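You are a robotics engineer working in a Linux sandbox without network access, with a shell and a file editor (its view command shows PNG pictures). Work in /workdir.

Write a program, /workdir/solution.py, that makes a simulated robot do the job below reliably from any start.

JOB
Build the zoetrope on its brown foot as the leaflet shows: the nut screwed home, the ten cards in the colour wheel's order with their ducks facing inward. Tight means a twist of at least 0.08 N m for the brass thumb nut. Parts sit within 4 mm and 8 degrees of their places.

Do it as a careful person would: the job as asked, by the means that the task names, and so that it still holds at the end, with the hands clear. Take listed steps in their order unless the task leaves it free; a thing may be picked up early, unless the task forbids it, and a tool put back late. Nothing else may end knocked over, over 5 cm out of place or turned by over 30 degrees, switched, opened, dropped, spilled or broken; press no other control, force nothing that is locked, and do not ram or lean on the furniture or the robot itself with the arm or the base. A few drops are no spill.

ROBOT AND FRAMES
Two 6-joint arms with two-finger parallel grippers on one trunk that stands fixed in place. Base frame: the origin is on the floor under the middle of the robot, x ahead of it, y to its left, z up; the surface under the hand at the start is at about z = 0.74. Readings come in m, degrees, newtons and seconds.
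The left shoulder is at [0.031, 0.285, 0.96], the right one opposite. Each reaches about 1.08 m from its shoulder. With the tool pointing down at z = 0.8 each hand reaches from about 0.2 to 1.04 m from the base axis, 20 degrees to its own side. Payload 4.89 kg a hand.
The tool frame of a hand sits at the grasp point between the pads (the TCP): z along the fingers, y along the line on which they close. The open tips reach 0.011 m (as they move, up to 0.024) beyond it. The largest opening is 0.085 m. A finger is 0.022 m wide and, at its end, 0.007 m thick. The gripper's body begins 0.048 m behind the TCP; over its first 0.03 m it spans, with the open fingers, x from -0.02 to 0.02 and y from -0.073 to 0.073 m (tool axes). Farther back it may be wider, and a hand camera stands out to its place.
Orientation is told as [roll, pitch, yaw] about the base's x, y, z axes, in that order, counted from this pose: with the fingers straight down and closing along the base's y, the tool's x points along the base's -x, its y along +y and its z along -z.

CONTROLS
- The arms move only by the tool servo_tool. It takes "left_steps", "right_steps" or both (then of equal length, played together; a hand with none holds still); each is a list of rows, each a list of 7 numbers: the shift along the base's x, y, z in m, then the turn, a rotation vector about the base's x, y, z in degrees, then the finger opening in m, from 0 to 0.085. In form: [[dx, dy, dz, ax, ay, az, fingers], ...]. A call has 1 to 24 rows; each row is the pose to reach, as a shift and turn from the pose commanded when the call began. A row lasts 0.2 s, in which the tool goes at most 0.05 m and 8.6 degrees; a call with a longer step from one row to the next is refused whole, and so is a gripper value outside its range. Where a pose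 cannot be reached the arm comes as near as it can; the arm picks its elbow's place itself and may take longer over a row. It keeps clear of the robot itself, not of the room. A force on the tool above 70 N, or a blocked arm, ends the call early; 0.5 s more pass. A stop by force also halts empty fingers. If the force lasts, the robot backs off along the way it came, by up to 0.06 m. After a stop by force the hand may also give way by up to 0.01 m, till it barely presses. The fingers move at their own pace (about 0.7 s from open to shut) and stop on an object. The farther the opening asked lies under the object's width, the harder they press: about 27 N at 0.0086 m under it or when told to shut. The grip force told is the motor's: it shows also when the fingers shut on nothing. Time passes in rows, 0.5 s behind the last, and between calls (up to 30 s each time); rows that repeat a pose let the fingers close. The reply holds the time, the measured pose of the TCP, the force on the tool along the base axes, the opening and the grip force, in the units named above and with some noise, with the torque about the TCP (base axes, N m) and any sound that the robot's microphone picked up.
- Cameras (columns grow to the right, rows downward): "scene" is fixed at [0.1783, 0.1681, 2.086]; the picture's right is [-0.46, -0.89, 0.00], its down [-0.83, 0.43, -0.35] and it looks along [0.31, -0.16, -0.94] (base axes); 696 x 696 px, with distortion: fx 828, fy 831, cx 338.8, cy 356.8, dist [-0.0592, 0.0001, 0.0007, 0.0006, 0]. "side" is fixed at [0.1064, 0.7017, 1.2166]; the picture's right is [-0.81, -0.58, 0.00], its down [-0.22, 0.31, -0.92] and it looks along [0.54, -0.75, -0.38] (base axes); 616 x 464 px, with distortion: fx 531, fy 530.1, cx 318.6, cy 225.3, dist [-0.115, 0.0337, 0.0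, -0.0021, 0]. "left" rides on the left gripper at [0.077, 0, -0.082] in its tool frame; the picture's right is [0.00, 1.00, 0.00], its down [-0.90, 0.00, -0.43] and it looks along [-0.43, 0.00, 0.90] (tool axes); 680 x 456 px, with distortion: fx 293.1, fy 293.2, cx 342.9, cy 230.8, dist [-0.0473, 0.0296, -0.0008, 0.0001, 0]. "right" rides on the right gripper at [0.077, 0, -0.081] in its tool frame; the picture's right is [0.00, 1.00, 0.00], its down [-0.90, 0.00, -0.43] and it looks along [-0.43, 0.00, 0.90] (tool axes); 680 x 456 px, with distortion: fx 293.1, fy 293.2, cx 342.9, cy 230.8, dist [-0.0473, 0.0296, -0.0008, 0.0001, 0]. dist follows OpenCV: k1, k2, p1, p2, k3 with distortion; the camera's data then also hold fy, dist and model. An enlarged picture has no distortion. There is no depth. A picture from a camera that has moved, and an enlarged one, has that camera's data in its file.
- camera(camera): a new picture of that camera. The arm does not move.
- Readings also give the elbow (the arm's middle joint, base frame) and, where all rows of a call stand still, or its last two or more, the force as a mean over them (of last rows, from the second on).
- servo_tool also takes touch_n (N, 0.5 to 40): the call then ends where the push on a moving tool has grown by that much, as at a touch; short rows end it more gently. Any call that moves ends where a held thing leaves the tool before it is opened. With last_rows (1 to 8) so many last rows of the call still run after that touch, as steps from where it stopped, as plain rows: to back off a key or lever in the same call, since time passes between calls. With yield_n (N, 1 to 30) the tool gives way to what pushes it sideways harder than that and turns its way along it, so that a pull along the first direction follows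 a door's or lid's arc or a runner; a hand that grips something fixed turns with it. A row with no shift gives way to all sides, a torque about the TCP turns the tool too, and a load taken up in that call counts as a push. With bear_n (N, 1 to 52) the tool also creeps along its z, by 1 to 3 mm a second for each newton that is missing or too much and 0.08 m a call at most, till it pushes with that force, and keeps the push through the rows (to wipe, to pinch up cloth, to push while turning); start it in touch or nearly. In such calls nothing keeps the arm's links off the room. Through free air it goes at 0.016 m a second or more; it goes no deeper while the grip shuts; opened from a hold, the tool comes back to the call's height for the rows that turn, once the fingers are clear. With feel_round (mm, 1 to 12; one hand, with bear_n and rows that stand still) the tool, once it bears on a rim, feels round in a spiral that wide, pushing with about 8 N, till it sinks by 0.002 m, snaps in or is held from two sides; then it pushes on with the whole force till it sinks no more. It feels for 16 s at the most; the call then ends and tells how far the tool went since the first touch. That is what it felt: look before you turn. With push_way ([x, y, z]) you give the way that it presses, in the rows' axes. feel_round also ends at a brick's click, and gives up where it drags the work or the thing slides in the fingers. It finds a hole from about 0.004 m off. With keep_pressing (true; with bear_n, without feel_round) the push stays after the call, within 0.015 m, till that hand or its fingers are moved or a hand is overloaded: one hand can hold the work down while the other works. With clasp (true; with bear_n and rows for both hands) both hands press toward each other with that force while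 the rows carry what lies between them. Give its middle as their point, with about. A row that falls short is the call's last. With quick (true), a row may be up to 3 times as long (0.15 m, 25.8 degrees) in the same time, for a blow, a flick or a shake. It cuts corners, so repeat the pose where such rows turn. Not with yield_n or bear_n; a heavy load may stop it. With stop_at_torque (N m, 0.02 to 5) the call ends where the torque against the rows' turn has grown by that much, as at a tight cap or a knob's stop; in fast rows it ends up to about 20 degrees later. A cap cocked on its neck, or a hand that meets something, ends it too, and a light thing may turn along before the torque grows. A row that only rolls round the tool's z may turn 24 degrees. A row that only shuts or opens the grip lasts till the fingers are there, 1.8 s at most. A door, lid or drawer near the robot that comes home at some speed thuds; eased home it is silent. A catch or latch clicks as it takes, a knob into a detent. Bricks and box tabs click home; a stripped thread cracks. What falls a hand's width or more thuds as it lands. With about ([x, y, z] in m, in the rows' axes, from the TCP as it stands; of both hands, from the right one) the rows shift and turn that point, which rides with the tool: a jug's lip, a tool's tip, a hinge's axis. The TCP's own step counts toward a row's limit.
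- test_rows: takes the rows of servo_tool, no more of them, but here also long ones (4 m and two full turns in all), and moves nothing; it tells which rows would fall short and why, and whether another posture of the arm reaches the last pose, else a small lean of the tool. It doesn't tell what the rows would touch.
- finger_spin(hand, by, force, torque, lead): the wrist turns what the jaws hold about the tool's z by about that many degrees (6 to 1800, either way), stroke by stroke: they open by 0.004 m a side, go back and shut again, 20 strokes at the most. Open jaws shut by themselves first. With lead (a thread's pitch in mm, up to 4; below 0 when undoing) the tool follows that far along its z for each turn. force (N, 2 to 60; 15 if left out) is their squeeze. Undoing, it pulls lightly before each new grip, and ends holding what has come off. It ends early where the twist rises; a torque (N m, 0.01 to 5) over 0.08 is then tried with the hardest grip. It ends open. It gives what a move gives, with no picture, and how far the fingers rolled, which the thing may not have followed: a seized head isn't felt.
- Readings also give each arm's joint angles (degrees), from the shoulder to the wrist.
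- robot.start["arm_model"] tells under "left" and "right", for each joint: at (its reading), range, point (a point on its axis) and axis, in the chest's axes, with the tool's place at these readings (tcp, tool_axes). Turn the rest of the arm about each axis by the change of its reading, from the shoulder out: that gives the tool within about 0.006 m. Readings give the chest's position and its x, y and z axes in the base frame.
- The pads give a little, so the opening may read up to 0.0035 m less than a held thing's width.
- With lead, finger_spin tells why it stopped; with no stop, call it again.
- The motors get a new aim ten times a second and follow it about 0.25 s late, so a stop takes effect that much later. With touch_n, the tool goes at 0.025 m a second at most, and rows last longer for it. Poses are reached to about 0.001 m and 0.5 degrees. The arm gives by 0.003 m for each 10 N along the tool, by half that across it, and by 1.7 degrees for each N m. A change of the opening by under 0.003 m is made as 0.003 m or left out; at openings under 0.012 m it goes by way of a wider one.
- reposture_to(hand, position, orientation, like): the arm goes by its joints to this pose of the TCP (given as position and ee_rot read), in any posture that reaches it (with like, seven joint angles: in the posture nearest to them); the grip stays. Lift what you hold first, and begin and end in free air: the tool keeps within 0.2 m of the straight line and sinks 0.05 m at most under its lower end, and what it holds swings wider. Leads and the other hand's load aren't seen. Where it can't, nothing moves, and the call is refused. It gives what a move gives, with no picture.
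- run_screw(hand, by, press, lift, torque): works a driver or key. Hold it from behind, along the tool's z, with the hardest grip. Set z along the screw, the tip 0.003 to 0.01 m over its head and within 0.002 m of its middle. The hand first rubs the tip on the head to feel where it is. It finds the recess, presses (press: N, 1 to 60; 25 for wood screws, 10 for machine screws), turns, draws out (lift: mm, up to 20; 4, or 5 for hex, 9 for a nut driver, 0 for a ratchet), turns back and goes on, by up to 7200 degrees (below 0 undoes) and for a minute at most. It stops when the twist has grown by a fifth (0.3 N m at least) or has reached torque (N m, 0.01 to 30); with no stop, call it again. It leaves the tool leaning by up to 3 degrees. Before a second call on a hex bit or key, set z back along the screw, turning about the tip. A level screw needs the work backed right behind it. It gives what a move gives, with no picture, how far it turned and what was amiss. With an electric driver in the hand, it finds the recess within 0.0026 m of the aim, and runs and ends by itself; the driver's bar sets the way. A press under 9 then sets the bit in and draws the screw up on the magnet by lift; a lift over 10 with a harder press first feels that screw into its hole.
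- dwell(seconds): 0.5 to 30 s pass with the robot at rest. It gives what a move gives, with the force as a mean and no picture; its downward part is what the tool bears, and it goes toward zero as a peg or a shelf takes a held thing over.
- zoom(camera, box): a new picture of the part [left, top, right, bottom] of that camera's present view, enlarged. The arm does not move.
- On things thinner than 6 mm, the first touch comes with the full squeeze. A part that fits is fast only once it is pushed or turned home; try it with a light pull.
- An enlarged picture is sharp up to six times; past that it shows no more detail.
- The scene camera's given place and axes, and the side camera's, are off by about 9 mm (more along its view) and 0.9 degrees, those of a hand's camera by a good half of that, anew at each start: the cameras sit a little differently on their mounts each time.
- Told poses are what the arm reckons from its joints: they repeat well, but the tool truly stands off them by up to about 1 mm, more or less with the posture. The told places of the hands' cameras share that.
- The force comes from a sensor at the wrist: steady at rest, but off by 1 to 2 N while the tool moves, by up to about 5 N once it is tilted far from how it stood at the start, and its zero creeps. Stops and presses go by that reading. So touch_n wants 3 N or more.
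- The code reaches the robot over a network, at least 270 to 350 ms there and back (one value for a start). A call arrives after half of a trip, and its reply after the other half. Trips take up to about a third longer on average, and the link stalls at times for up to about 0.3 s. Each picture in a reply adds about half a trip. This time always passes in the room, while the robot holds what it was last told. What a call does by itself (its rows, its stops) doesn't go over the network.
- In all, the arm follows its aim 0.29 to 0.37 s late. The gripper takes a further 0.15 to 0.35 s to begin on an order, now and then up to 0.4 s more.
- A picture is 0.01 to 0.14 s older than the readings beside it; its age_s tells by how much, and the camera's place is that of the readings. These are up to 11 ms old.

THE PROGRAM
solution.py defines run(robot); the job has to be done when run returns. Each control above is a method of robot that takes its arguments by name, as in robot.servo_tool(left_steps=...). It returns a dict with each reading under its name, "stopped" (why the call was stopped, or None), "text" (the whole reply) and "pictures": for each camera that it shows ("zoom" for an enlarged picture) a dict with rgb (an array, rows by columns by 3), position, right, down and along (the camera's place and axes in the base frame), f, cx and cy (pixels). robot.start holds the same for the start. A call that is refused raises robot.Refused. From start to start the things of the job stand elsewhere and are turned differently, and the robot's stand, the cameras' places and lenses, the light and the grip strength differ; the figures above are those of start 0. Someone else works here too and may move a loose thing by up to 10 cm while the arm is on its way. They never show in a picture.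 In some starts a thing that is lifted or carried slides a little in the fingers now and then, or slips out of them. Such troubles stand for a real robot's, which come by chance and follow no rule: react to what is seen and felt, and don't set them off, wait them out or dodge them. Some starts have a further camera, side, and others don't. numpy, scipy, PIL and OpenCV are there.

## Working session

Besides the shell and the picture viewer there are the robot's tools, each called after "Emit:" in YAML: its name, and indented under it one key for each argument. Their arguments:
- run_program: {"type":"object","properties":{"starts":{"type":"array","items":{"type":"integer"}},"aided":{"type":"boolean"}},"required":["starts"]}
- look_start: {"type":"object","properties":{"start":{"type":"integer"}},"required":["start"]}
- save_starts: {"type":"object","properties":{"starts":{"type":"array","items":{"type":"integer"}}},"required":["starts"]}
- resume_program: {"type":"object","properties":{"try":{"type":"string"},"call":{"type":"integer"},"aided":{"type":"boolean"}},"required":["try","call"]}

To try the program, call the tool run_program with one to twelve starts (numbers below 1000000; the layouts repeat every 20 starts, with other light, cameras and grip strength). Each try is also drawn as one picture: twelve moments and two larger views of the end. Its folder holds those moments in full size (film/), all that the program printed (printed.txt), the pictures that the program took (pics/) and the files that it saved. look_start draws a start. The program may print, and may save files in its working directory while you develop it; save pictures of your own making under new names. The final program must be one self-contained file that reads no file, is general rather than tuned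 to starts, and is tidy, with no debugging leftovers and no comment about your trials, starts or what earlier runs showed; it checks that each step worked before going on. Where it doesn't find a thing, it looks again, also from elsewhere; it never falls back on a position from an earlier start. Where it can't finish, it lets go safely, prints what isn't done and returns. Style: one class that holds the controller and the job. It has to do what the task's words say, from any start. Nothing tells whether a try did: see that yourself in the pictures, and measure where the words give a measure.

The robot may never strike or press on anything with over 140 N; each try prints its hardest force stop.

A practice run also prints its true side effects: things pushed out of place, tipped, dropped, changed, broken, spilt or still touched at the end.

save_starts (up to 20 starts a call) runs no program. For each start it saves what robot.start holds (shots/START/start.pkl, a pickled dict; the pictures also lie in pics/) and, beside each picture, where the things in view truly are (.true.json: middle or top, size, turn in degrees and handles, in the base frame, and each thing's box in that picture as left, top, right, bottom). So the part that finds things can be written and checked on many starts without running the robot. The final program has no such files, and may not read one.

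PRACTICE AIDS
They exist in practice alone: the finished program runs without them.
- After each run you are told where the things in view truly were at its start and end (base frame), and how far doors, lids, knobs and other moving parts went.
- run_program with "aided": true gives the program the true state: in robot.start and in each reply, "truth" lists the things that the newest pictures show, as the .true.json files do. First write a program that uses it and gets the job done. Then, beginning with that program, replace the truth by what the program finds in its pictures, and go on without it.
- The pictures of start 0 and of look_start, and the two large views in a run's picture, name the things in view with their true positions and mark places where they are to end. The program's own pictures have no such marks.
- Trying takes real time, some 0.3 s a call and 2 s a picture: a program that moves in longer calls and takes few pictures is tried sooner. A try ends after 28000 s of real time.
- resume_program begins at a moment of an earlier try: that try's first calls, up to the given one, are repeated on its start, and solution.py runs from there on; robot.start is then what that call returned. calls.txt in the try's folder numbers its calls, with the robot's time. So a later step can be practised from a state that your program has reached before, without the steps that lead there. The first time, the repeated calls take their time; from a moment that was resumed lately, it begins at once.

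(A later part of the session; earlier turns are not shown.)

```bash
cd /workdir/dev && cat -n src/a_parts.py
```

```text
     1	
     2	
     3	# ---------------------------------------------------------------- the parts in pictures
     4	
     5	PIVOT = pose([0, 0, 0.004])  # a card leans about this point of it
     6	SLOT = pose([SLOT_RADIUS, 0, SLOT_FLOOR], turn(90)) @ PIVOT
     7	
     8	
     9	def balance(view):
    10	    """The gains that give the mat its usual colour in this view; None if little of it is in sight."""
    11	    pixels = project(view, plane_points(np.zeros(3), MAT, 0.005))
    12	    colours = sample(view.rgb, pixels, 0.0)[in_sight(view, pixels)]
    13	    if len(colours) < 300:
    14	        return None
    15	    blue = blueness(colours)
    16	    return MAT_COLOUR / np.median(colours[blue > np.percentile(blue, 90) - 0.12], 0)
    17	
    18	
    19	def tones(rgb):
    20	    """Brightness against the mat's, redness and blueness, on a log scale."""
    21	    level = np.log((rgb + 8) / (MAT_COLOUR[1] + 8))
    22	    return level[..., 1], *(np.clip(level[..., k] - level[..., 1], -1.1, 1.1) for k in (0, 2))
    23	
    24	
    25	def ramp(value, zero, one):
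    26	    return np.clip((value - zero) / (one - zero), 0, 1)
    27	
    28	
    29	def likeness(rgb, name):
    30	    """How well colours suit a part, from 0 to 1."""
    31	    light, red, blue = tones(rgb)
    32	    if name == "bead":
    33	        return ramp(light, 0.1, 0.3) * ramp(np.hypot(red, blue), 0.22, 0.12)
    34	    if name == "washer":
    35	        return (0.6 + 0.4 * ramp(light, -0.1, -0.3)) * ramp(np.hypot(red, blue), 0.22, 0.12)
    36	    if name == "nut":
    37	        return ramp(blue, -0.65, -0.85) * ramp(red, 0.55, 0.45)
    38	    if name == "band":
    39	        return ramp(red, 0.45, 0.75) * ramp(blue, -0.4, -0.25)
    40	    return ramp(light, -0.05, 0.2) * ramp(red - blue, -0.15, -0.02)
    41	
    42	
    43	def ring_mean(image, inner, outer, step):
    44	    reach = int(outer / step) + 1
    45	    distance = np.hypot(*np.mgrid[-reach:reach + 1, -reach:reach + 1]) * step
    46	    kernel = ((distance >= inner) & (distance <= outer)).astype(np.float32)
    47	    return cv2.filter2D(image.astype(np.float32), -1, kernel / kernel.sum())
    48	
    49	
    50	def darkness(rgb, size):
    51	    """How much darker than its surroundings each pixel of a thin feature is."""
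    52	    green = np.log(rgb[..., 1] + 8)
    53	    return cv2.morphologyEx(green, cv2.MORPH_BLACKHAT, np.ones((size, size), np.uint8))
    54	
    55	
    56	def score_map(view, name, points, step):
    57	    """How much each point of a level raster looks like the middle of the part's top."""
    58	    pixels = project(view, points)
    59	    seen = in_sight(view, pixels)
    60	    rgb = sample(view.rgb, pixels, 0.0)
    61	    like = likeness(rgb, name) * seen
    62	    if name == "band":
    63	        score = 1.5 * (ring_mean(like, 0.070, 0.078, step) - ring_mean(like, 0, 0.05, step))
    64	        return score, ring_mean(seen, 0.07, 0.078, step) > 0.6
    65	    if name == "disc":
    66	        slots = ramp(darkness(rgb, 5), 0.05, 0.3) * seen
    67	        score = 2 * (ring_mean(slots, 0.062, 0.071, step) - ring_mean(slots, 0.02, 0.048, step))
    68	        return score * ring_mean(like, 0, 0.052, step), ring_mean(seen, 0.06, 0.07, step) > 0.7
    69	    part = PARTS[name]
    70	    score = ring_mean(like, part.hole + 0.001, part.radius - 0.001, step)
    71	    score -= ring_mean(like, part.radius + 0.004, part.radius + 0.008, step)
    72	    score -= (0.2 if name == "washer" else 0.6) * ring_mean(like, 0, part.hole - 0.001, step)
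    73	    if name == "washer":
    74	        score *= 1 - 0.6 * (np.linalg.norm((points - WHEEL)[..., :2], axis=-1) < 0.02)
    75	    return score, ring_mean(seen, 0, part.radius, step) > 0.95
    76	
    77	
    78	def terrain(points, with_disc):
    79	    """The height of what a loose thing would lie on at each of these places."""
    80	    flat = points[..., :2]
    81	    floor = np.where((np.abs(flat) < MAT + 0.002).all(-1), 0.0, -BOARD_THICKNESS)
    82	    floor[((flat > RACK_CORNERS[0]) & (flat < RACK_CORNERS[1])).all(-1)] = RACK_TOP
    83	    floor[np.linalg.norm(flat - FOOT_PLACE[:2], axis=-1) < FOOT_RADIUS] = DRUM + SLOT_FLOOR if with_disc else FOOT_TOP
    84	    return floor
    85	
    86	
    87	def candidates(views, name, with_disc, middle=(0, 0), half=(0.3, 0.5)):
    88	    """The likeliest places for a part, best first."""
    89	    step = 0.002 if name in ("band", "disc") else 0.001
    90	    top = {"band": BAND_HEIGHT / 2, "disc": RIM}.get(name) or PARTS[name].height
    91	    points = plane_points(np.array([*middle[:2], top]), half, step)
    92	    floors = terrain(points, with_disc)
    93	    score = np.zeros(floors.shape, np.float32)
    94	    for floor in np.unique(floors):
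    95	        maps = [score_map(view, name, points + floor * UP, step) for view in views]
    96	        total = sum(np.clip(score, 0, None) ** 2 * seen for score, seen in maps)
    97	        score[floors == floor] = np.sqrt(total / np.maximum(sum(seen for _, seen in maps), 1))[floors == floor]
    98	    peaks = np.argwhere((score == cv2.dilate(score, np.ones((25, 25), np.uint8))) & (score > 0.15))
    99	    peaks = sorted(peaks.tolist(), key=lambda peak: -score[peak[0], peak[1]])
   100	    print('   cand', name, [((points[i, j][:2] * 1000).round().tolist(), floors[i, j], round(float(score[i, j]), 2)) for i, j in peaks[:3]])  #DBG
   101	    return [points[i, j] + (floors[i, j] - top) * UP for i, j in peaks]
   102	
   103	
   104	def edge_finder(measure=None, least=0.06):
   105	    """Finds the step in each profile: any change of colour, or a fall of the measure from inside to outside."""
   106	    def finder(profile, offsets, scale):
   107	        inside, outside = profile(offsets - 1), profile(offsets + 1)
   108	        if measure is None:
   109	            step = np.linalg.norm(np.log((inside + 30) / (outside + 30)), axis=-1)
   110	        else:
   111	            step = measure(inside) - measure(outside)
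   112	        step = np.nan_to_num(step)
   113	        rows = np.arange(len(step))
   114	        best = (step * np.exp(-0.5 * np.linspace(-1, 1, step.shape[1]) ** 2)).argmax(1)
   115	        weight = np.clip(step - 0.6 * step[rows, best, None], 0, None) + 1e-9
   116	        weight *= np.abs(offsets - offsets[rows, best, None]) < 2.5
   117	        good = (step[rows, best] > least) & (best > 0) & (best < step.shape[1] - 1)
   118	        return (weight * offsets).sum(1) / weight.sum(1), good
   119	    return finder
   120	
   121	
   122	def brightness(rgb):
   123	    return np.log(rgb.mean(-1) + 30)
   124	
   125	
   126	def redness(rgb):
   127	    return np.log((rgb[..., 0] + 20) / (rgb[..., 1] + 20))
   128	
   129	
   130	def reversed_outline(outline):
   131	    return outline * [1, 1, 1, -1, -1, -1]
   132	
   133	
   134	def wall_faces_camera(view, placement, outline):
   135	    camera = apply(inverse(placement), view.pose[:3, 3])
   136	    return ((camera - outline[:, :3])[:, :2] * outline[:, :2]).sum(1) > 0
   137	
   138	
   139	def ring_outline(name):
   140	    part = PARTS[name]
   141	
   142	    def outline(view, placement):
   143	        above = apply(inverse(placement), view.pose[:3, 3])[2] > part.height / 2
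   144	        far, near = (circle(part.radius, height) for height in (part.wall if above else part.wall[::-1]))
   145	        return np.vstack([near, circle(part.hole, part.height * above, 36), far[wall_faces_camera(view, placement, far)]])
   146	    return outline
   147	
   148	
   149	def band_outline(view, placement):
   150	    """The edges between the band's red and what lies behind it."""
   151	    outer, inner = circle(BAND_OUTER, 0, 180), reversed_outline(circle(BAND_INNER, 0, 180))
   152	    outer[:, 2] = np.where(wall_faces_camera(view, placement, outer), 0, BAND_HEIGHT)
   153	    inner[:, 2] = np.where(wall_faces_camera(view, placement, inner), BAND_HEIGHT, 0)
   154	    return np.vstack([outer, inner])
   155	
   156	
   157	def decagon(apothem, height, half=0.015, step=0.004):
   158	    """The middle stretch of each of ten sides, the first of which faces along x."""
   159	    side = segment((apothem, -half, height), (apothem, half, height), step)
   160	    return np.vstack([np.hstack([side[:, :3] @ turn(36 * k).T, side[:, 3:] @ turn(36 * k).T]) for k in range(10)])
   161	
   162	
   163	def disc_outline():
   164	    """The edges of the rim's bright top, of the slots below it and of the hub's hole."""
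   165	    falling = [decagon(0.075, RIM), decagon(0.0633, RIM), decagon(0.0646, RIM - 0.002)]
   166	    rising = [decagon(0.056, RIM), decagon(0.0687, RIM), decagon(0.0674, RIM - 0.002),
   167	              circle(PARTS["disc"].hole, PARTS["disc"].height, 36)]
   168	    return np.vstack(falling + [reversed_outline(edge) for edge in rising])
   169	
   170	
   171	def leanings(degrees, step=45):
   172	    """No lean, and a lean by each of these angles toward all sides."""
   173	    return [np.eye(3)] + [Rotation.from_rotvec(angle * heading(way), degrees=True).as_matrix()
   174	                          for angle in degrees for way in range(0, 360, step)]
   175	
   176	
   177	def raster(*ranges):
   178	    """The motions for every combination of shifts along x, y, z (m) and turns about them (degrees)."""
   179	    six = np.stack(np.meshgrid(*ranges, indexing="ij"), -1).reshape(-1, 6).astype(float)
   180	    motions = np.tile(np.eye(4), (len(six), 1, 1))
   181	    motions[:, :3, 3], motions[:, :3, :3] = six[:, :3], Rotation.from_rotvec(six[:, 3:], degrees=True).as_matrix()
   182	    return motions
   183	
   184	
   185	def spread(half, step):
   186	    return np.arange(-round(half / step), round(half / step) + 1) * step
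   187	
   188	
   189	def placed(places, points):
   190	    """The points as they lie for each of many poses."""
   191	    return points @ places[:, :3, :3].transpose(0, 2, 1) + places[:, None, :3, 3]
   192	
   193	
   194	def climb(score, place, steps, sizes):
   195	    """Improves a pose by trying shifts and turns, of these steps times each size in turn."""
   196	    for size in sizes:
   197	        trials = place @ raster(*([0, -size * step, size * step] if step else 0 for step in steps))
   198	        place = trials[score(trials).argmax()]
   199	    return place
   200	
   201	
   202	def edge_scores(view, outline, guesses, width, normal=UP, plain=False):
   203	    """For each guess, how much of its outline, which lies across this normal, runs along a change of colour.
   204	
   205	    With plain, only those points count that have one and the same colour on their inner side.
   206	    """
   207	    scale = view.f / ((guesses[len(guesses) // 2, :3, 3] - view.pose[:3, 3]) @ view.pose[:3, 2])
   208	    level = cv2.GaussianBlur(np.log(view.rgb + 30), (0, 0), max(0.7, 0.4 * width * scale))
   209	    outward = width * np.cross(outline[:, 3:], normal)
   210	    scores = []
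   211	    for batch in np.array_split(guesses, len(guesses) // 2000 + 1):
   212	        pixels = [project(view, placed(batch, outline[:, :3] + side)) for side in (-outward, outward)]
   213	        inside, outside = (sample(level, side) for side in pixels)
   214	        score = np.tanh(np.linalg.norm(inside - outside, axis=-1) / 0.25) * in_sight(view, pixels[0])
   215	        if plain:
   216	            score *= np.exp(-np.square((inside - np.median(inside, 1, keepdims=True)) / 0.25).sum(-1))
   217	        scores.append(np.nan_to_num(score).mean(1))
   218	    return np.concatenate(scores)
   219	
   220	
   221	def best_guess(view, outline, guesses, *how):
   222	    return guesses[edge_scores(view, outline, guesses, *how).argmax()]
   223	
   224	
   225	def fit_ring(view, name, guess, slack, motions):
   226	    outline = ring_outline(name)
   227	    start = best_guess(view, outline(view, guess)[::2], guess @ motions, 0.0007)
   228	    return fit_outline([view], outline, guess, slack, (0.002, 0.001, 0.0007), edge_finder(), start)
   229	
   230	
   231	def card_outline():
   232	    """The edges round the coloured part of a card's face: its foot, its sides and the white oval's rim."""
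   233	    x, y, angles = CARD_WIDTH / 2, CARD_THICKNESS / 2, np.radians(np.arange(190, 351, 8))
   234	    oval = np.c_[0.0165 * np.cos(angles), np.full(len(angles), y), 0.0418 + 0.0225 * np.sin(angles)]
   235	    along = np.gradient(oval, axis=0)
   236	    return np.vstack([segment((-x, y, 0.003), (-x, y, CARD_HEIGHT), 0.002), segment((x, y, CARD_HEIGHT), (x, y, 0.003), 0.002),
   237	                      segment((x - 0.003, y, 0), (0.003 - x, y, 0), 0.001),
   238	                      np.hstack([oval, along / np.linalg.norm(along, axis=1, keepdims=True)])])
   239	
   240	
   241	def fit_card(view, guess, motions, slack):
   242	    outline = card_outline()
   243	    start = best_guess(view, outline, guess @ motions, 0.0008, FACING, True)
   244	    return fit_outline([view], outline[outline[:, 2] < 0.04], guess, slack, (0.0015, 0.001, 0.0006),
   245	                       edge_finder(least=0.03), start)
   246	
   247	
   248	def fit_card_edge(view, guess):
   249	    """Corrects the plane of a card that the camera sees edge on against the mat."""
   250	    x, y = -CARD_WIDTH / 2, CARD_THICKNESS / 2 + 0.0002
   251	    outline = np.vstack([segment((x, y, 0.03), (x, y, 0.004), 0.001), segment((x, -y, 0.004), (x, -y, 0.03), 0.001)])
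   252	    return fit_outline([view], outline, guess, [1e-5, 0.001, 1e-5, 0.01, 0.01, 0.01], (0.002, 0.001, 0.0008),
   253	                       edge_finder(lambda rgb: -blueness(rgb), 0.03))
   254	
   255	
   256	def card_colour(view, place, heights):
   257	    """Redness and blueness of a card's face at these heights on it, or None if they are not in sight."""
   258	    points = [[x, CARD_THICKNESS / 2, z] for x in np.linspace(-0.014, 0.014, 9) for z in heights]
   259	    pixels = project(view, apply(place, points))[None]
   260	    colours = sample(view.rgb, pixels)[in_sight(view, pixels)]
   261	    return np.array(tones(np.median(colours, 0))[1:]) if len(colours) > 5 else None
   262	
   263	
   264	def colour_miss(tone, colour, palest):
   265	    """How far redness and blueness lie from a card's colour, which the light may have paled or deepened."""
   266	    known = np.array(COLOURS[colour][0])
   267	    share = np.clip(tone @ known / (known @ known + 1e-6), palest, 2.5)
   268	    return np.linalg.norm(tone - share[..., None] * known, axis=-1)
   269	
   270	
   271	def cards_in_drum(view, axis):
   272	    """For each slot's bearing, how surely a view down the axis shows a card in it (above 0), and its outward lean.
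   273	
   274	    A card tells by its edges, and by hiding the outer half of the rim.
   275	    """
   276	    x, y, leans = CARD_WIDTH / 2, CARD_THICKNESS / 2, spread(7, 0.5)
   277	    top = np.vstack([segment((-x, side, CARD_HEIGHT), (x, side, CARD_HEIGHT), 0.003) for side in (-y, y)])
   278	    sides = np.vstack([segment((side, y, 0.02), (side, y, CARD_HEIGHT), 0.004) for side in (-x, x)])
   279	    drums = pose(axis + DRUM * UP) @ raster(0, 0, 0, 0, 0, range(360))
   280	    places = (drums[:, None] @ SLOT @ raster(spread(0.001, 0.001), 0, 0, leans, 0, 0) @ inverse(PIVOT)).reshape(-1, 4, 4)
   281	    scores = (edge_scores(view, top, places, 0.0007) * edge_scores(view, sides, places, 0.001, FACING)).reshape(360, -1)
   282	    first = np.square(scores.max(1)).reshape(10, 36).sum(0).argmax()
   283	    rims = (placed(drums, segment((x, -0.015, RIM), (x, 0.015, RIM), 0.001)[:, :3]) for x in (0.0595, 0.072))
   284	    inner, outer = (np.log(sample(view.rgb, project(view, rim), 0.0) + 30) for rim in rims)
   285	    signs = scores.max(1) + 2 * np.minimum(np.linalg.norm(inner - outer, axis=-1).mean(1), 0.2)
   286	    print('   drum scores', signs[first::36].round(2))  #DBG
   287	    return {way: (signs[way] - 0.78, leans[scores[way].argmax() % len(leans)]) for way in range(first, 360, 36)}
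   288	
   289	
   290	def row_ends(ways):
   291	    """Of the bearings of cards in the drum, those that have no card next to them clockwise."""
   292	    return [way for way in ways if (way - 36) % 360 not in ways]
   293	
   294	
   295	def name_colours(samples, kind):
   296	    """Gives each of ten samples its own colour's name; also returns the worst mismatch."""
   297	    known = np.array([values[kind] for values in COLOURS.values()])
   298	    cost = np.linalg.norm(np.array(samples)[:, None] - known, axis=-1)
   299	    rows, columns = linear_sum_assignment(cost ** 2)
   300	    return [list(COLOURS)[k] for k in columns], cost[rows, columns].max()
   301	
   302	
   303	def fit_band(views, guess, slack):
   304	    return fit_outline(views, band_outline, guess, slack, (0.016, 0.008, 0.004, 0.002, 0.001),
   305	                       edge_finder(redness, 0.12))
   306	
   307	
   308	def disc_on_axis(view, axis):
   309	    """The level pose on the axis at which the disc's outline fits into the mat's blue."""
   310	    places = pose(axis + DRUM * UP) @ raster(0, 0, np.arange(0, 0.05, 0.002), 0, 0, 0)
   311	    rings = (project(view, placed(places, circle(radius, RIM)[:, :3])) for radius in (0.074, 0.080))
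   312	    inner, outer = (blueness(sample(view.rgb, ring, 0.0)).mean(1) for ring in rings)
   313	    return places[(outer - inner).argmax()]
   314	
   315	
   316	def fit_disc(view, guess, slack):
   317	    """The disc's pose: first roughly by the dark slots, then exactly by the edges."""
   318	    scale = view.f / ((guess[:3, 3] - view.pose[:3, 3]) @ view.pose[:3, 2])
   319	    dark = cv2.GaussianBlur(ramp(darkness(view.rgb, int(0.008 * scale) | 1), 0.05, 0.5), (0, 0), 0.0008 * scale)
   320	    slots = decagon(SLOT_RADIUS, RIM - 0.002, 0.018, 0.006)[:, :3]
   321	    dividers = SLOT_RADIUS / np.cos(np.radians(18)) * heading(np.arange(18, 360, 36)) + RIM * UP
   322	
   323	    def ranked(places):
   324	        slot, divider = (sample(dark, project(view, placed(places, marks)), 0.0).mean(1) for marks in (slots, dividers))
   325	        return places[np.argsort(0.3 * divider - slot)]
   326	
   327	    shifts = spread(slack[0], 0.002)
   328	    level = raster(shifts, shifts, 0, 0, 0, range(-18, 18, 4))
   329	    starts = [ranked(guess @ pose(rotation=lean) @ level)[:3] for lean in leanings([10] if slack[3] > 4 else [])]
   330	    fits = []
   331	    for place in ranked(np.concatenate(starts))[:8]:
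   332	        for size in (1.0, 1.0, 1.0, 0.5, 0.5):
   333	            steps = np.minimum(slack, size * np.array([0.001, 0.001, 0.002, 1.5, 1.5, 1.5]))
   334	            place = ranked(place @ raster(*np.outer(steps, [0, -1, 1])))[0]
   335	        turned = guess @ pose(rotation=turn(bearing((inverse(guess) @ place)[:3, 0])))
   336	        fits.append(fit_outline([view], disc_outline(), turned, slack, (0.0015, 0.001, 0.0006, 0.0006),
   337	                                edge_finder(brightness, 0.02), place))
   338	        if fits[-1][2] > 0.6:
   339	            break
   340	    return best_of(fits)
```

```bash
cd /workdir/dev && cat -n src/a_search.py
```

```text
     1	
     2	
     3	# ---------------------------------------------------------------- a card that has fallen
     4	
     5	CARD_MIDDLE = pose([0, 0, CARD_HEIGHT / 2])
     6	
     7	
     8	def card_likeness(view, colour):
     9	    """How well each pixel suits a card's colour, however pale; colours that fill the view count for little."""
    10	    light, red, blue = tones(cv2.GaussianBlur(view.rgb, (0, 0), 1.0))
    11	    known = np.array(COLOURS[colour][0])
    12	    share = np.clip((red * known[0] + blue * known[1]) / (known @ known + 1e-6), 0.5, 1.3)
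    13	    like = np.exp(-((red - share * known[0]) ** 2 + (blue - share * known[1]) ** 2) / 0.2 ** 2)
    14	    bins = tuple(np.clip((tone + 2) / step, 0, 59).astype(int) for tone, step in ((light, 0.15), (red, 0.07), (blue, 0.07)))
    15	    counts = np.zeros((60, 60, 60))
    16	    np.add.at(counts, bins, 1.0 / like.size)
    17	    common = uniform_filter(counts, 3)[bins] * 27
    18	    return (like / (1 + (common / 0.06) ** 2) * (1 - view.hidden)).astype(np.float32)
    19	
    20	
    21	def soften(views, images, size):
    22	    return [cv2.GaussianBlur(image, (0, 0), size * view.f / 0.25) for view, image in zip(views, images)]
    23	
    24	
    25	def card_rim(inset=0.0, step=0.004):
    26	    """A card's edges round its middle."""
    27	    corners = np.array([[-1, 0, -1], [-1, 0, 1], [1, 0, 1], [1, 0, -1]]) * [CARD_WIDTH / 2 - inset, 0, CARD_HEIGHT / 2 - inset]
    28	    return np.vstack([segment(corners[k - 1], corners[k], step) for k in range(4)])
    29	
    30	
    31	def card_scores(views, images, places):
    32	    """How well the card's colour ends at its edges, for each of many poses of its middle."""
    33	    inside, outside = card_rim(0.004, 0.007)[:, :3], card_rim(-0.005, 0.009)[:, :3]
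    34	    inside = inside[np.abs(inside[:, 2]) > 0.02]
    35	    total = 0.0
    36	    for view, image in zip(views, images):
    37	        sight = places[:, :3, 3] - view.pose[:3, 3]
    38	        facing = np.abs((sight * places[:, :3, 1]).sum(1)) / np.linalg.norm(sight, axis=1)
    39	        within, round_it = (sample(image, project(view, placed(places, points)), 0.0).mean(1) for points in (inside, outside))
    40	        total = total + np.sqrt(facing) * (within - round_it)
    41	    return total / len(views)
    42	
    43	
    44	def rough_cards(views, images, middle):
    45	    """Rough poses for a card, round the places where all views show its colour."""
    46	    soft, blurred = (soften(views, images, size) for size in (0.003, 0.01))
    47	    points = np.concatenate([plane_points(np.r_[middle[:2], z], (0.18, 0.18), 0.006) for z in np.arange(0, 0.09, 0.012)])
    48	    votes = sum(np.sqrt(sample(image, project(view, points), 0.0)) for view, image in zip(views, blurred)).ravel()
    49	    points = points.reshape(-1, 3)
    50	    turns = np.array([pose(rotation=turn(yaw, roll) @ turn(pitch=spin)) for roll in range(0, 91, 18)
    51	                      for yaw in range(0, 360, 20 if roll < 70 else 45 if roll < 90 else 360) for spin in range(0, 180, 20)])
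    52	    shifts = raster(*[spread(0.012, 0.012)] * 3, 0, 0, 0)
    53	    for _ in range(4):
    54	        peak = points[votes.argmax()]
    55	        votes[np.linalg.norm((points - peak) * [1, 1, 0.4], axis=1) < 0.025] = 0
    56	        places = (pose(peak) @ shifts[:, None] @ turns).reshape(-1, 4, 4)
    57	        scores = np.concatenate([card_scores(views, soft, batch) for batch in np.array_split(places, 8)])
    58	        for place in places[np.argsort(-scores)[:60:6]]:
    59	            place = climb(partial(card_scores, views, soft), place, [0.005] * 3 + [10] * 3, (1, 1, 0.6, 0.6))
    60	            yield climb(partial(card_scores, views, images), place, [0.005] * 3 + [10] * 3, (0.3, 0.3))
    61	
    62	
    63	def cut_corners(view, middle):
    64	    """How much is missing from the corners at a card's lower end, less that at its upper end."""
    65	    inward, missing = np.arange(-0.002, 0.0061, 0.00025), 0.0
    66	    across, along = np.meshgrid(CARD_WIDTH / 2 - inward, CARD_HEIGHT / 2 - inward, indexing="ij")
    67	    for side, end in product((-1, 1), (-1, 1)):
    68	        points = apply(middle, np.stack([side * across, 0 * across, end * along], -1))
    69	        level = np.log(sample(view.rgb, project(view, points), 0.0) + 30)
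    70	        inside = np.exp(-np.square((level - level[20:, 20:].mean((0, 1))) / 0.15).sum(-1))
    71	        square = np.outer(inside[:, -6:].mean(1), inside[-6:].mean(0))
    72	        clean = inside[18:, 18:].min() * (1 - inside[:3].mean()) * (1 - inside[:, :3].mean())
    73	        missing -= end * clean * np.clip((square - inside)[:20, :20].sum() / 32, -0.5, 1.5)
    74	    return missing
    75	
    76	
    77	def right_way_round(views, colour, middle):
    78	    """A card's pose, turned so that the duck is in front and its head up; and whether the views leave no doubt."""
    79	    def tone(xs, zs):
    80	        pixels = project(view, apply(middle, [[x, 0, z] for x in xs for z in zs]))
    81	        return np.array(tones(np.median(sample(view.rgb, pixels[None], 0.0), (0, 1))))
    82	
    83	    def unlike(one, other):
    84	        return ramp(np.linalg.norm((one - other) * [0.4, 1, 1]), 0.15, 0.35)
    85	
    86	    front, up, xs = 0.0, 2.5 * middle[2, 2], spread(0.006, 0.002)
    87	    for view in views:
    88	        sight = apply(inverse(middle), view.pose[:3, 3])
    89	        facing = sight[1] / np.linalg.norm(sight)
    90	        ends = [tone((-0.015, 0.015), end * np.array([0.02, 0.022, 0.024])) for end in (-1, 1)]
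    91	        if max(colour_miss(end[1:], colour, 0.3) for end in ends) < 0.35 and abs(facing) > 0.2:
    92	            lower, upper = (unlike(tone(xs, end * np.array([0.02, 0.022, 0.024])), ends[end > 0]) for end in (-1, 1))
    93	            duck = unlike(tone(xs, spread(0.002, 0.001)), np.mean(ends, 0))
    94	            front += facing * (2 * max(duck, lower, upper) - 1)
    95	            up += 3 * abs(facing) * (upper - lower)
    96	        up += facing ** 2 * cut_corners(view, middle)
    97	    print('   way round: front %.2f up %.2f' % (front, up))  #DBG
    98	    sure, (front, up) = bool(abs(front) > 0.5 and abs(up) > 1.5), np.copysign(1, [front, up])
    99	    return middle @ np.diag([front * up, front, up, 1]), sure
   100	
   101	
   102	def search_card(views, colour, middle, likely, taken):
   103	    """The pose of the middle of a card that lies anyhow near a place, and the share of its edges that is seen.
   104	
   105	    likely holds poses to try as well, taken those of the other cards.
   106	    """
   107	    images, fits = [card_likeness(view, colour) for view in views], []
   108	    for place in (*likely, *rough_cards(views, images, middle)):
   109	        for _ in range(2):
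   110	            place, _, share = fit_outline(views, card_rim(step=0.002), place, [0.004] * 3 + [8] * 3,
   111	                                          (0.004, 0.003, 0.002), edge_finder())
   112	        share *= all(np.linalg.norm((place - other)[:3, 3]) > 0.009 for other in taken)
   113	        fits.append((place, share, share ** 2 * card_scores(views, images, place[None])[0]))
   114	    return best_of(fits)[:2]
   115	
   116	
   117	# ---------------------------------------------------------------- a round part that has fallen
   118	
   119	def shape_of(name):
   120	    """Points on a thing's rims, in its own frame."""
   121	    if name in CARD_HOLDS:
   122	        return apply(CARD_MIDDLE, card_rim(step=0.006)[:, :3])
   123	    if name == "band":
   124	        rims = [(BAND_OUTER, 0), (BAND_OUTER, BAND_HEIGHT)]
   125	    else:
   126	        rims = [(PARTS[name].radius, height) for height in PARTS[name].wall]
   127	        rims += {"nut": [(NUT_BOSS, 0)], "disc": [(DISC_RADIUS, 0), (DISC_RADIUS, RIM)]}.get(name, [])
   128	    return np.vstack([circle(*rim, 36)[:, :3] for rim in rims])
   129	
   130	
   131	def upside_down(name, place):
   132	    """A ring's or the band's pose once it is turned over with its wall staying in place."""
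   133	    return place @ pose((BAND_HEIGHT if name == "band" else sum(PARTS[name].wall)) * UP, turn(roll=180))
   134	
   135	
   136	def peaks_of(scores, points, apart, count):
   137	    """The indices of the best scores whose points lie apart."""
   138	    for _ in range(count):
   139	        yield scores.argmax()
   140	        scores = np.where(np.linalg.norm(points - points[scores.argmax()], axis=1) < apart, -9, scores)
   141	
   142	
   143	def silhouette_scores(views, levels, shape, width, places):
   144	    """How much of a shape's silhouette runs along a change of colour, for each of many poses."""
   145	    rims, total = placed(places, shape), 0.0
   146	    for view, level in zip(views, levels):
   147	        ways = np.cross(places[0, :3, 3] - view.pose[:3, 3], heading(np.arange(0, 360, 15)) @ view.pose[:3, :3].T)
   148	        ways /= np.linalg.norm(ways, axis=1, keepdims=True)
   149	        points = np.take_along_axis(rims, (rims @ ways.T).argmax(1)[..., None], 1)
   150	        inside, outside = (sample(level, project(view, points + side * ways)) for side in (-width, width))
   151	        total = total + np.nan_to_num(np.tanh(np.linalg.norm(inside - outside, axis=-1) / 0.4)).mean(1)
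   152	    return total
   153	
   154	
   155	def rough_rings(views, name, middle):
   156	    """Rough poses for a bead, washer or nut, round the places where all views show its colour."""
   157	    images = [(likeness(view.rgb, name) * (1 - view.hidden)).astype(np.float32) for view in views]
   158	    core, surround = (soften(views, images, size) for size in (0.005, 0.018))
   159	    sharp, soft = (soften(views, [np.log(view.rgb + 30) for view in views], size) for size in (0.0004, 0.001))
   160	    points = np.concatenate([plane_points(np.r_[middle[:2], z], (0.16, 0.16), 0.004)
   161	                             for z in np.arange(-0.01, 0.1, 0.008)])
   162	    votes = sum(np.sqrt(sample(np.maximum(blob - round_it, 0), project(view, points), 0.0))
   163	                for view, blob, round_it in zip(views, core, surround))
   164	    points, centred = points.reshape(-1, 3), pose(-np.mean(PARTS[name].wall) * UP)
   165	    wall = apply(centred, shape_of(name)[:72:2])
   166	    rough = partial(silhouette_scores, views, soft, wall, 0.002)
   167	    fine = partial(silhouette_scores, views, sharp, wall, 0.0008)
   168	    turns = np.array([pose(rotation=lean) for lean in leanings([30, 60, 90], 20)])
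   169	    shifts = raster(spread(0.004, 0.002), spread(0.004, 0.002), spread(0.009, 0.003), 0, 0, 0)
   170	    for peak in peaks_of(votes.ravel(), points, 0.02, 4):
   171	        places = (pose(points[peak]) @ shifts[:, None] @ turns).reshape(-1, 4, 4)
   172	        level_first = rough(places) + 9 * (places[:, 2, 2] == 1)
   173	        for start in peaks_of(level_first, places[:, :3, 2] ** 2, 0.2, 4):
   174	            place = climb(rough, places[start], [0.0015] * 3 + [5, 5, 0], (1, 1))
   175	            yield climb(fine, place, [0.001] * 3 + [5, 5, 0], (1, 1, 0.5)) @ centred
   176	
   177	
   178	def rough_hoops(views, name, middle):
   179	    """Rough poses for the band or the disc, by the ring of its red wall or of its dark slots."""
   180	    def score(images, places):
   181	        marks = [(weight, placed(places, circle(radius, 0, 20)[:, :3])) for radius, weight in rings]
   182	        return sum(weight * sample(image, project(view, points), 0.0).mean(1)
   183	                   for view, image in zip(views, images) for weight, points in marks)
   184	
   185	    if name == "band":
   186	        rings, height, images = [(BAND_OUTER, 1)], BAND_HEIGHT / 2, [likeness(view.rgb, name) for view in views]
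   187	    else:
   188	        rings, height = [(SLOT_RADIUS, 1), (0.04, -1)], RIM
   189	        images = [ramp(darkness(view.rgb, int(0.008 * view.f / 0.27) | 1), 0.1, 0.5) for view in views]
   190	    images = [(image * (1 - view.hidden)).astype(np.float32) for view, image in zip(views, images)]
   191	    soft, blurred = (soften(views, images, size) for size in (0.002, 0.007))
   192	    shifts = raster(spread(0.12, 0.015), spread(0.12, 0.015), np.arange(0, 0.13, 0.016), 0, 0, 0)
   193	    places = np.array([pose(middle * [1, 1, 0]) @ shifts @ pose(rotation=lean) for lean in leanings([20, 40, 60, 80], 30)])
   194	    scores, places = np.concatenate([score(blurred, batch) for batch in places]), places.reshape(-1, 4, 4)
   195	    rough = [climb(partial(score, blurred), places[peak], [0.007] * 3 + [7, 7, 0], (1, 1, 1, 0.5))
   196	             for peak in peaks_of(scores, places[:, :3, 3] + 0.07 * places[:, :3, 2], 0.025, 20)]
   197	    rough = np.array([climb(partial(score, soft), place, [0.003] * 3 + [3, 3, 0], (1, 1, 1, 0.5)) for place in rough])
   198	    levels = soften(views, [np.log(view.rgb + 30) for view in views], 0.002)
   199	    for place in rough[np.argsort(-score(soft, rough))[:4]] @ pose(-height * UP):
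   200	        yield place
   201	        for width in (0.012, 0.006, 0.003):
   202	            place = climb(partial(silhouette_scores, views, levels, 0.975 * shape_of(name), width), place,
   203	                          [0.5 * width] * 3 + [500 * width] * 2 + [0], (1, 1, 0.5))
   204	        yield place
   205	
   206	
   207	def search_round(views, name, middle, likely):
   208	    """The best fit for a round part that lies anyhow near a place; likely holds poses to try as well."""
   209	    fits = []
   210	    for place in (*likely, *(rough_rings if name in RINGS else rough_hoops)(views, name, middle)):
   211	        if name == "band":
   212	            fits.append(fit_band(views, place, [0.01, 0.01, 0.01, 8, 8, 1e-3]))
   213	        elif name == "disc":
   214	            facing = sorted(views, key=lambda view: -view.pose[:3, 3] @ place[:3, 2])
   215	            fits += [fit_disc(view, place, [0.006, 0.006, 0.008, 8, 8, 20]) for view in facing[:2]]
   216	        else:
   217	            fits += [fit_outline(views, ring_outline(name), guess, [0.002] * 3 + [8, 8, 1e-3],
   218	                                 (0.002, 0.0015, 0.001, 0.0007), edge_finder())
   219	                     for guess in (place, upside_down(name, place))[:1 + (name == "nut")]]
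   220	    return best_of(fits)
```

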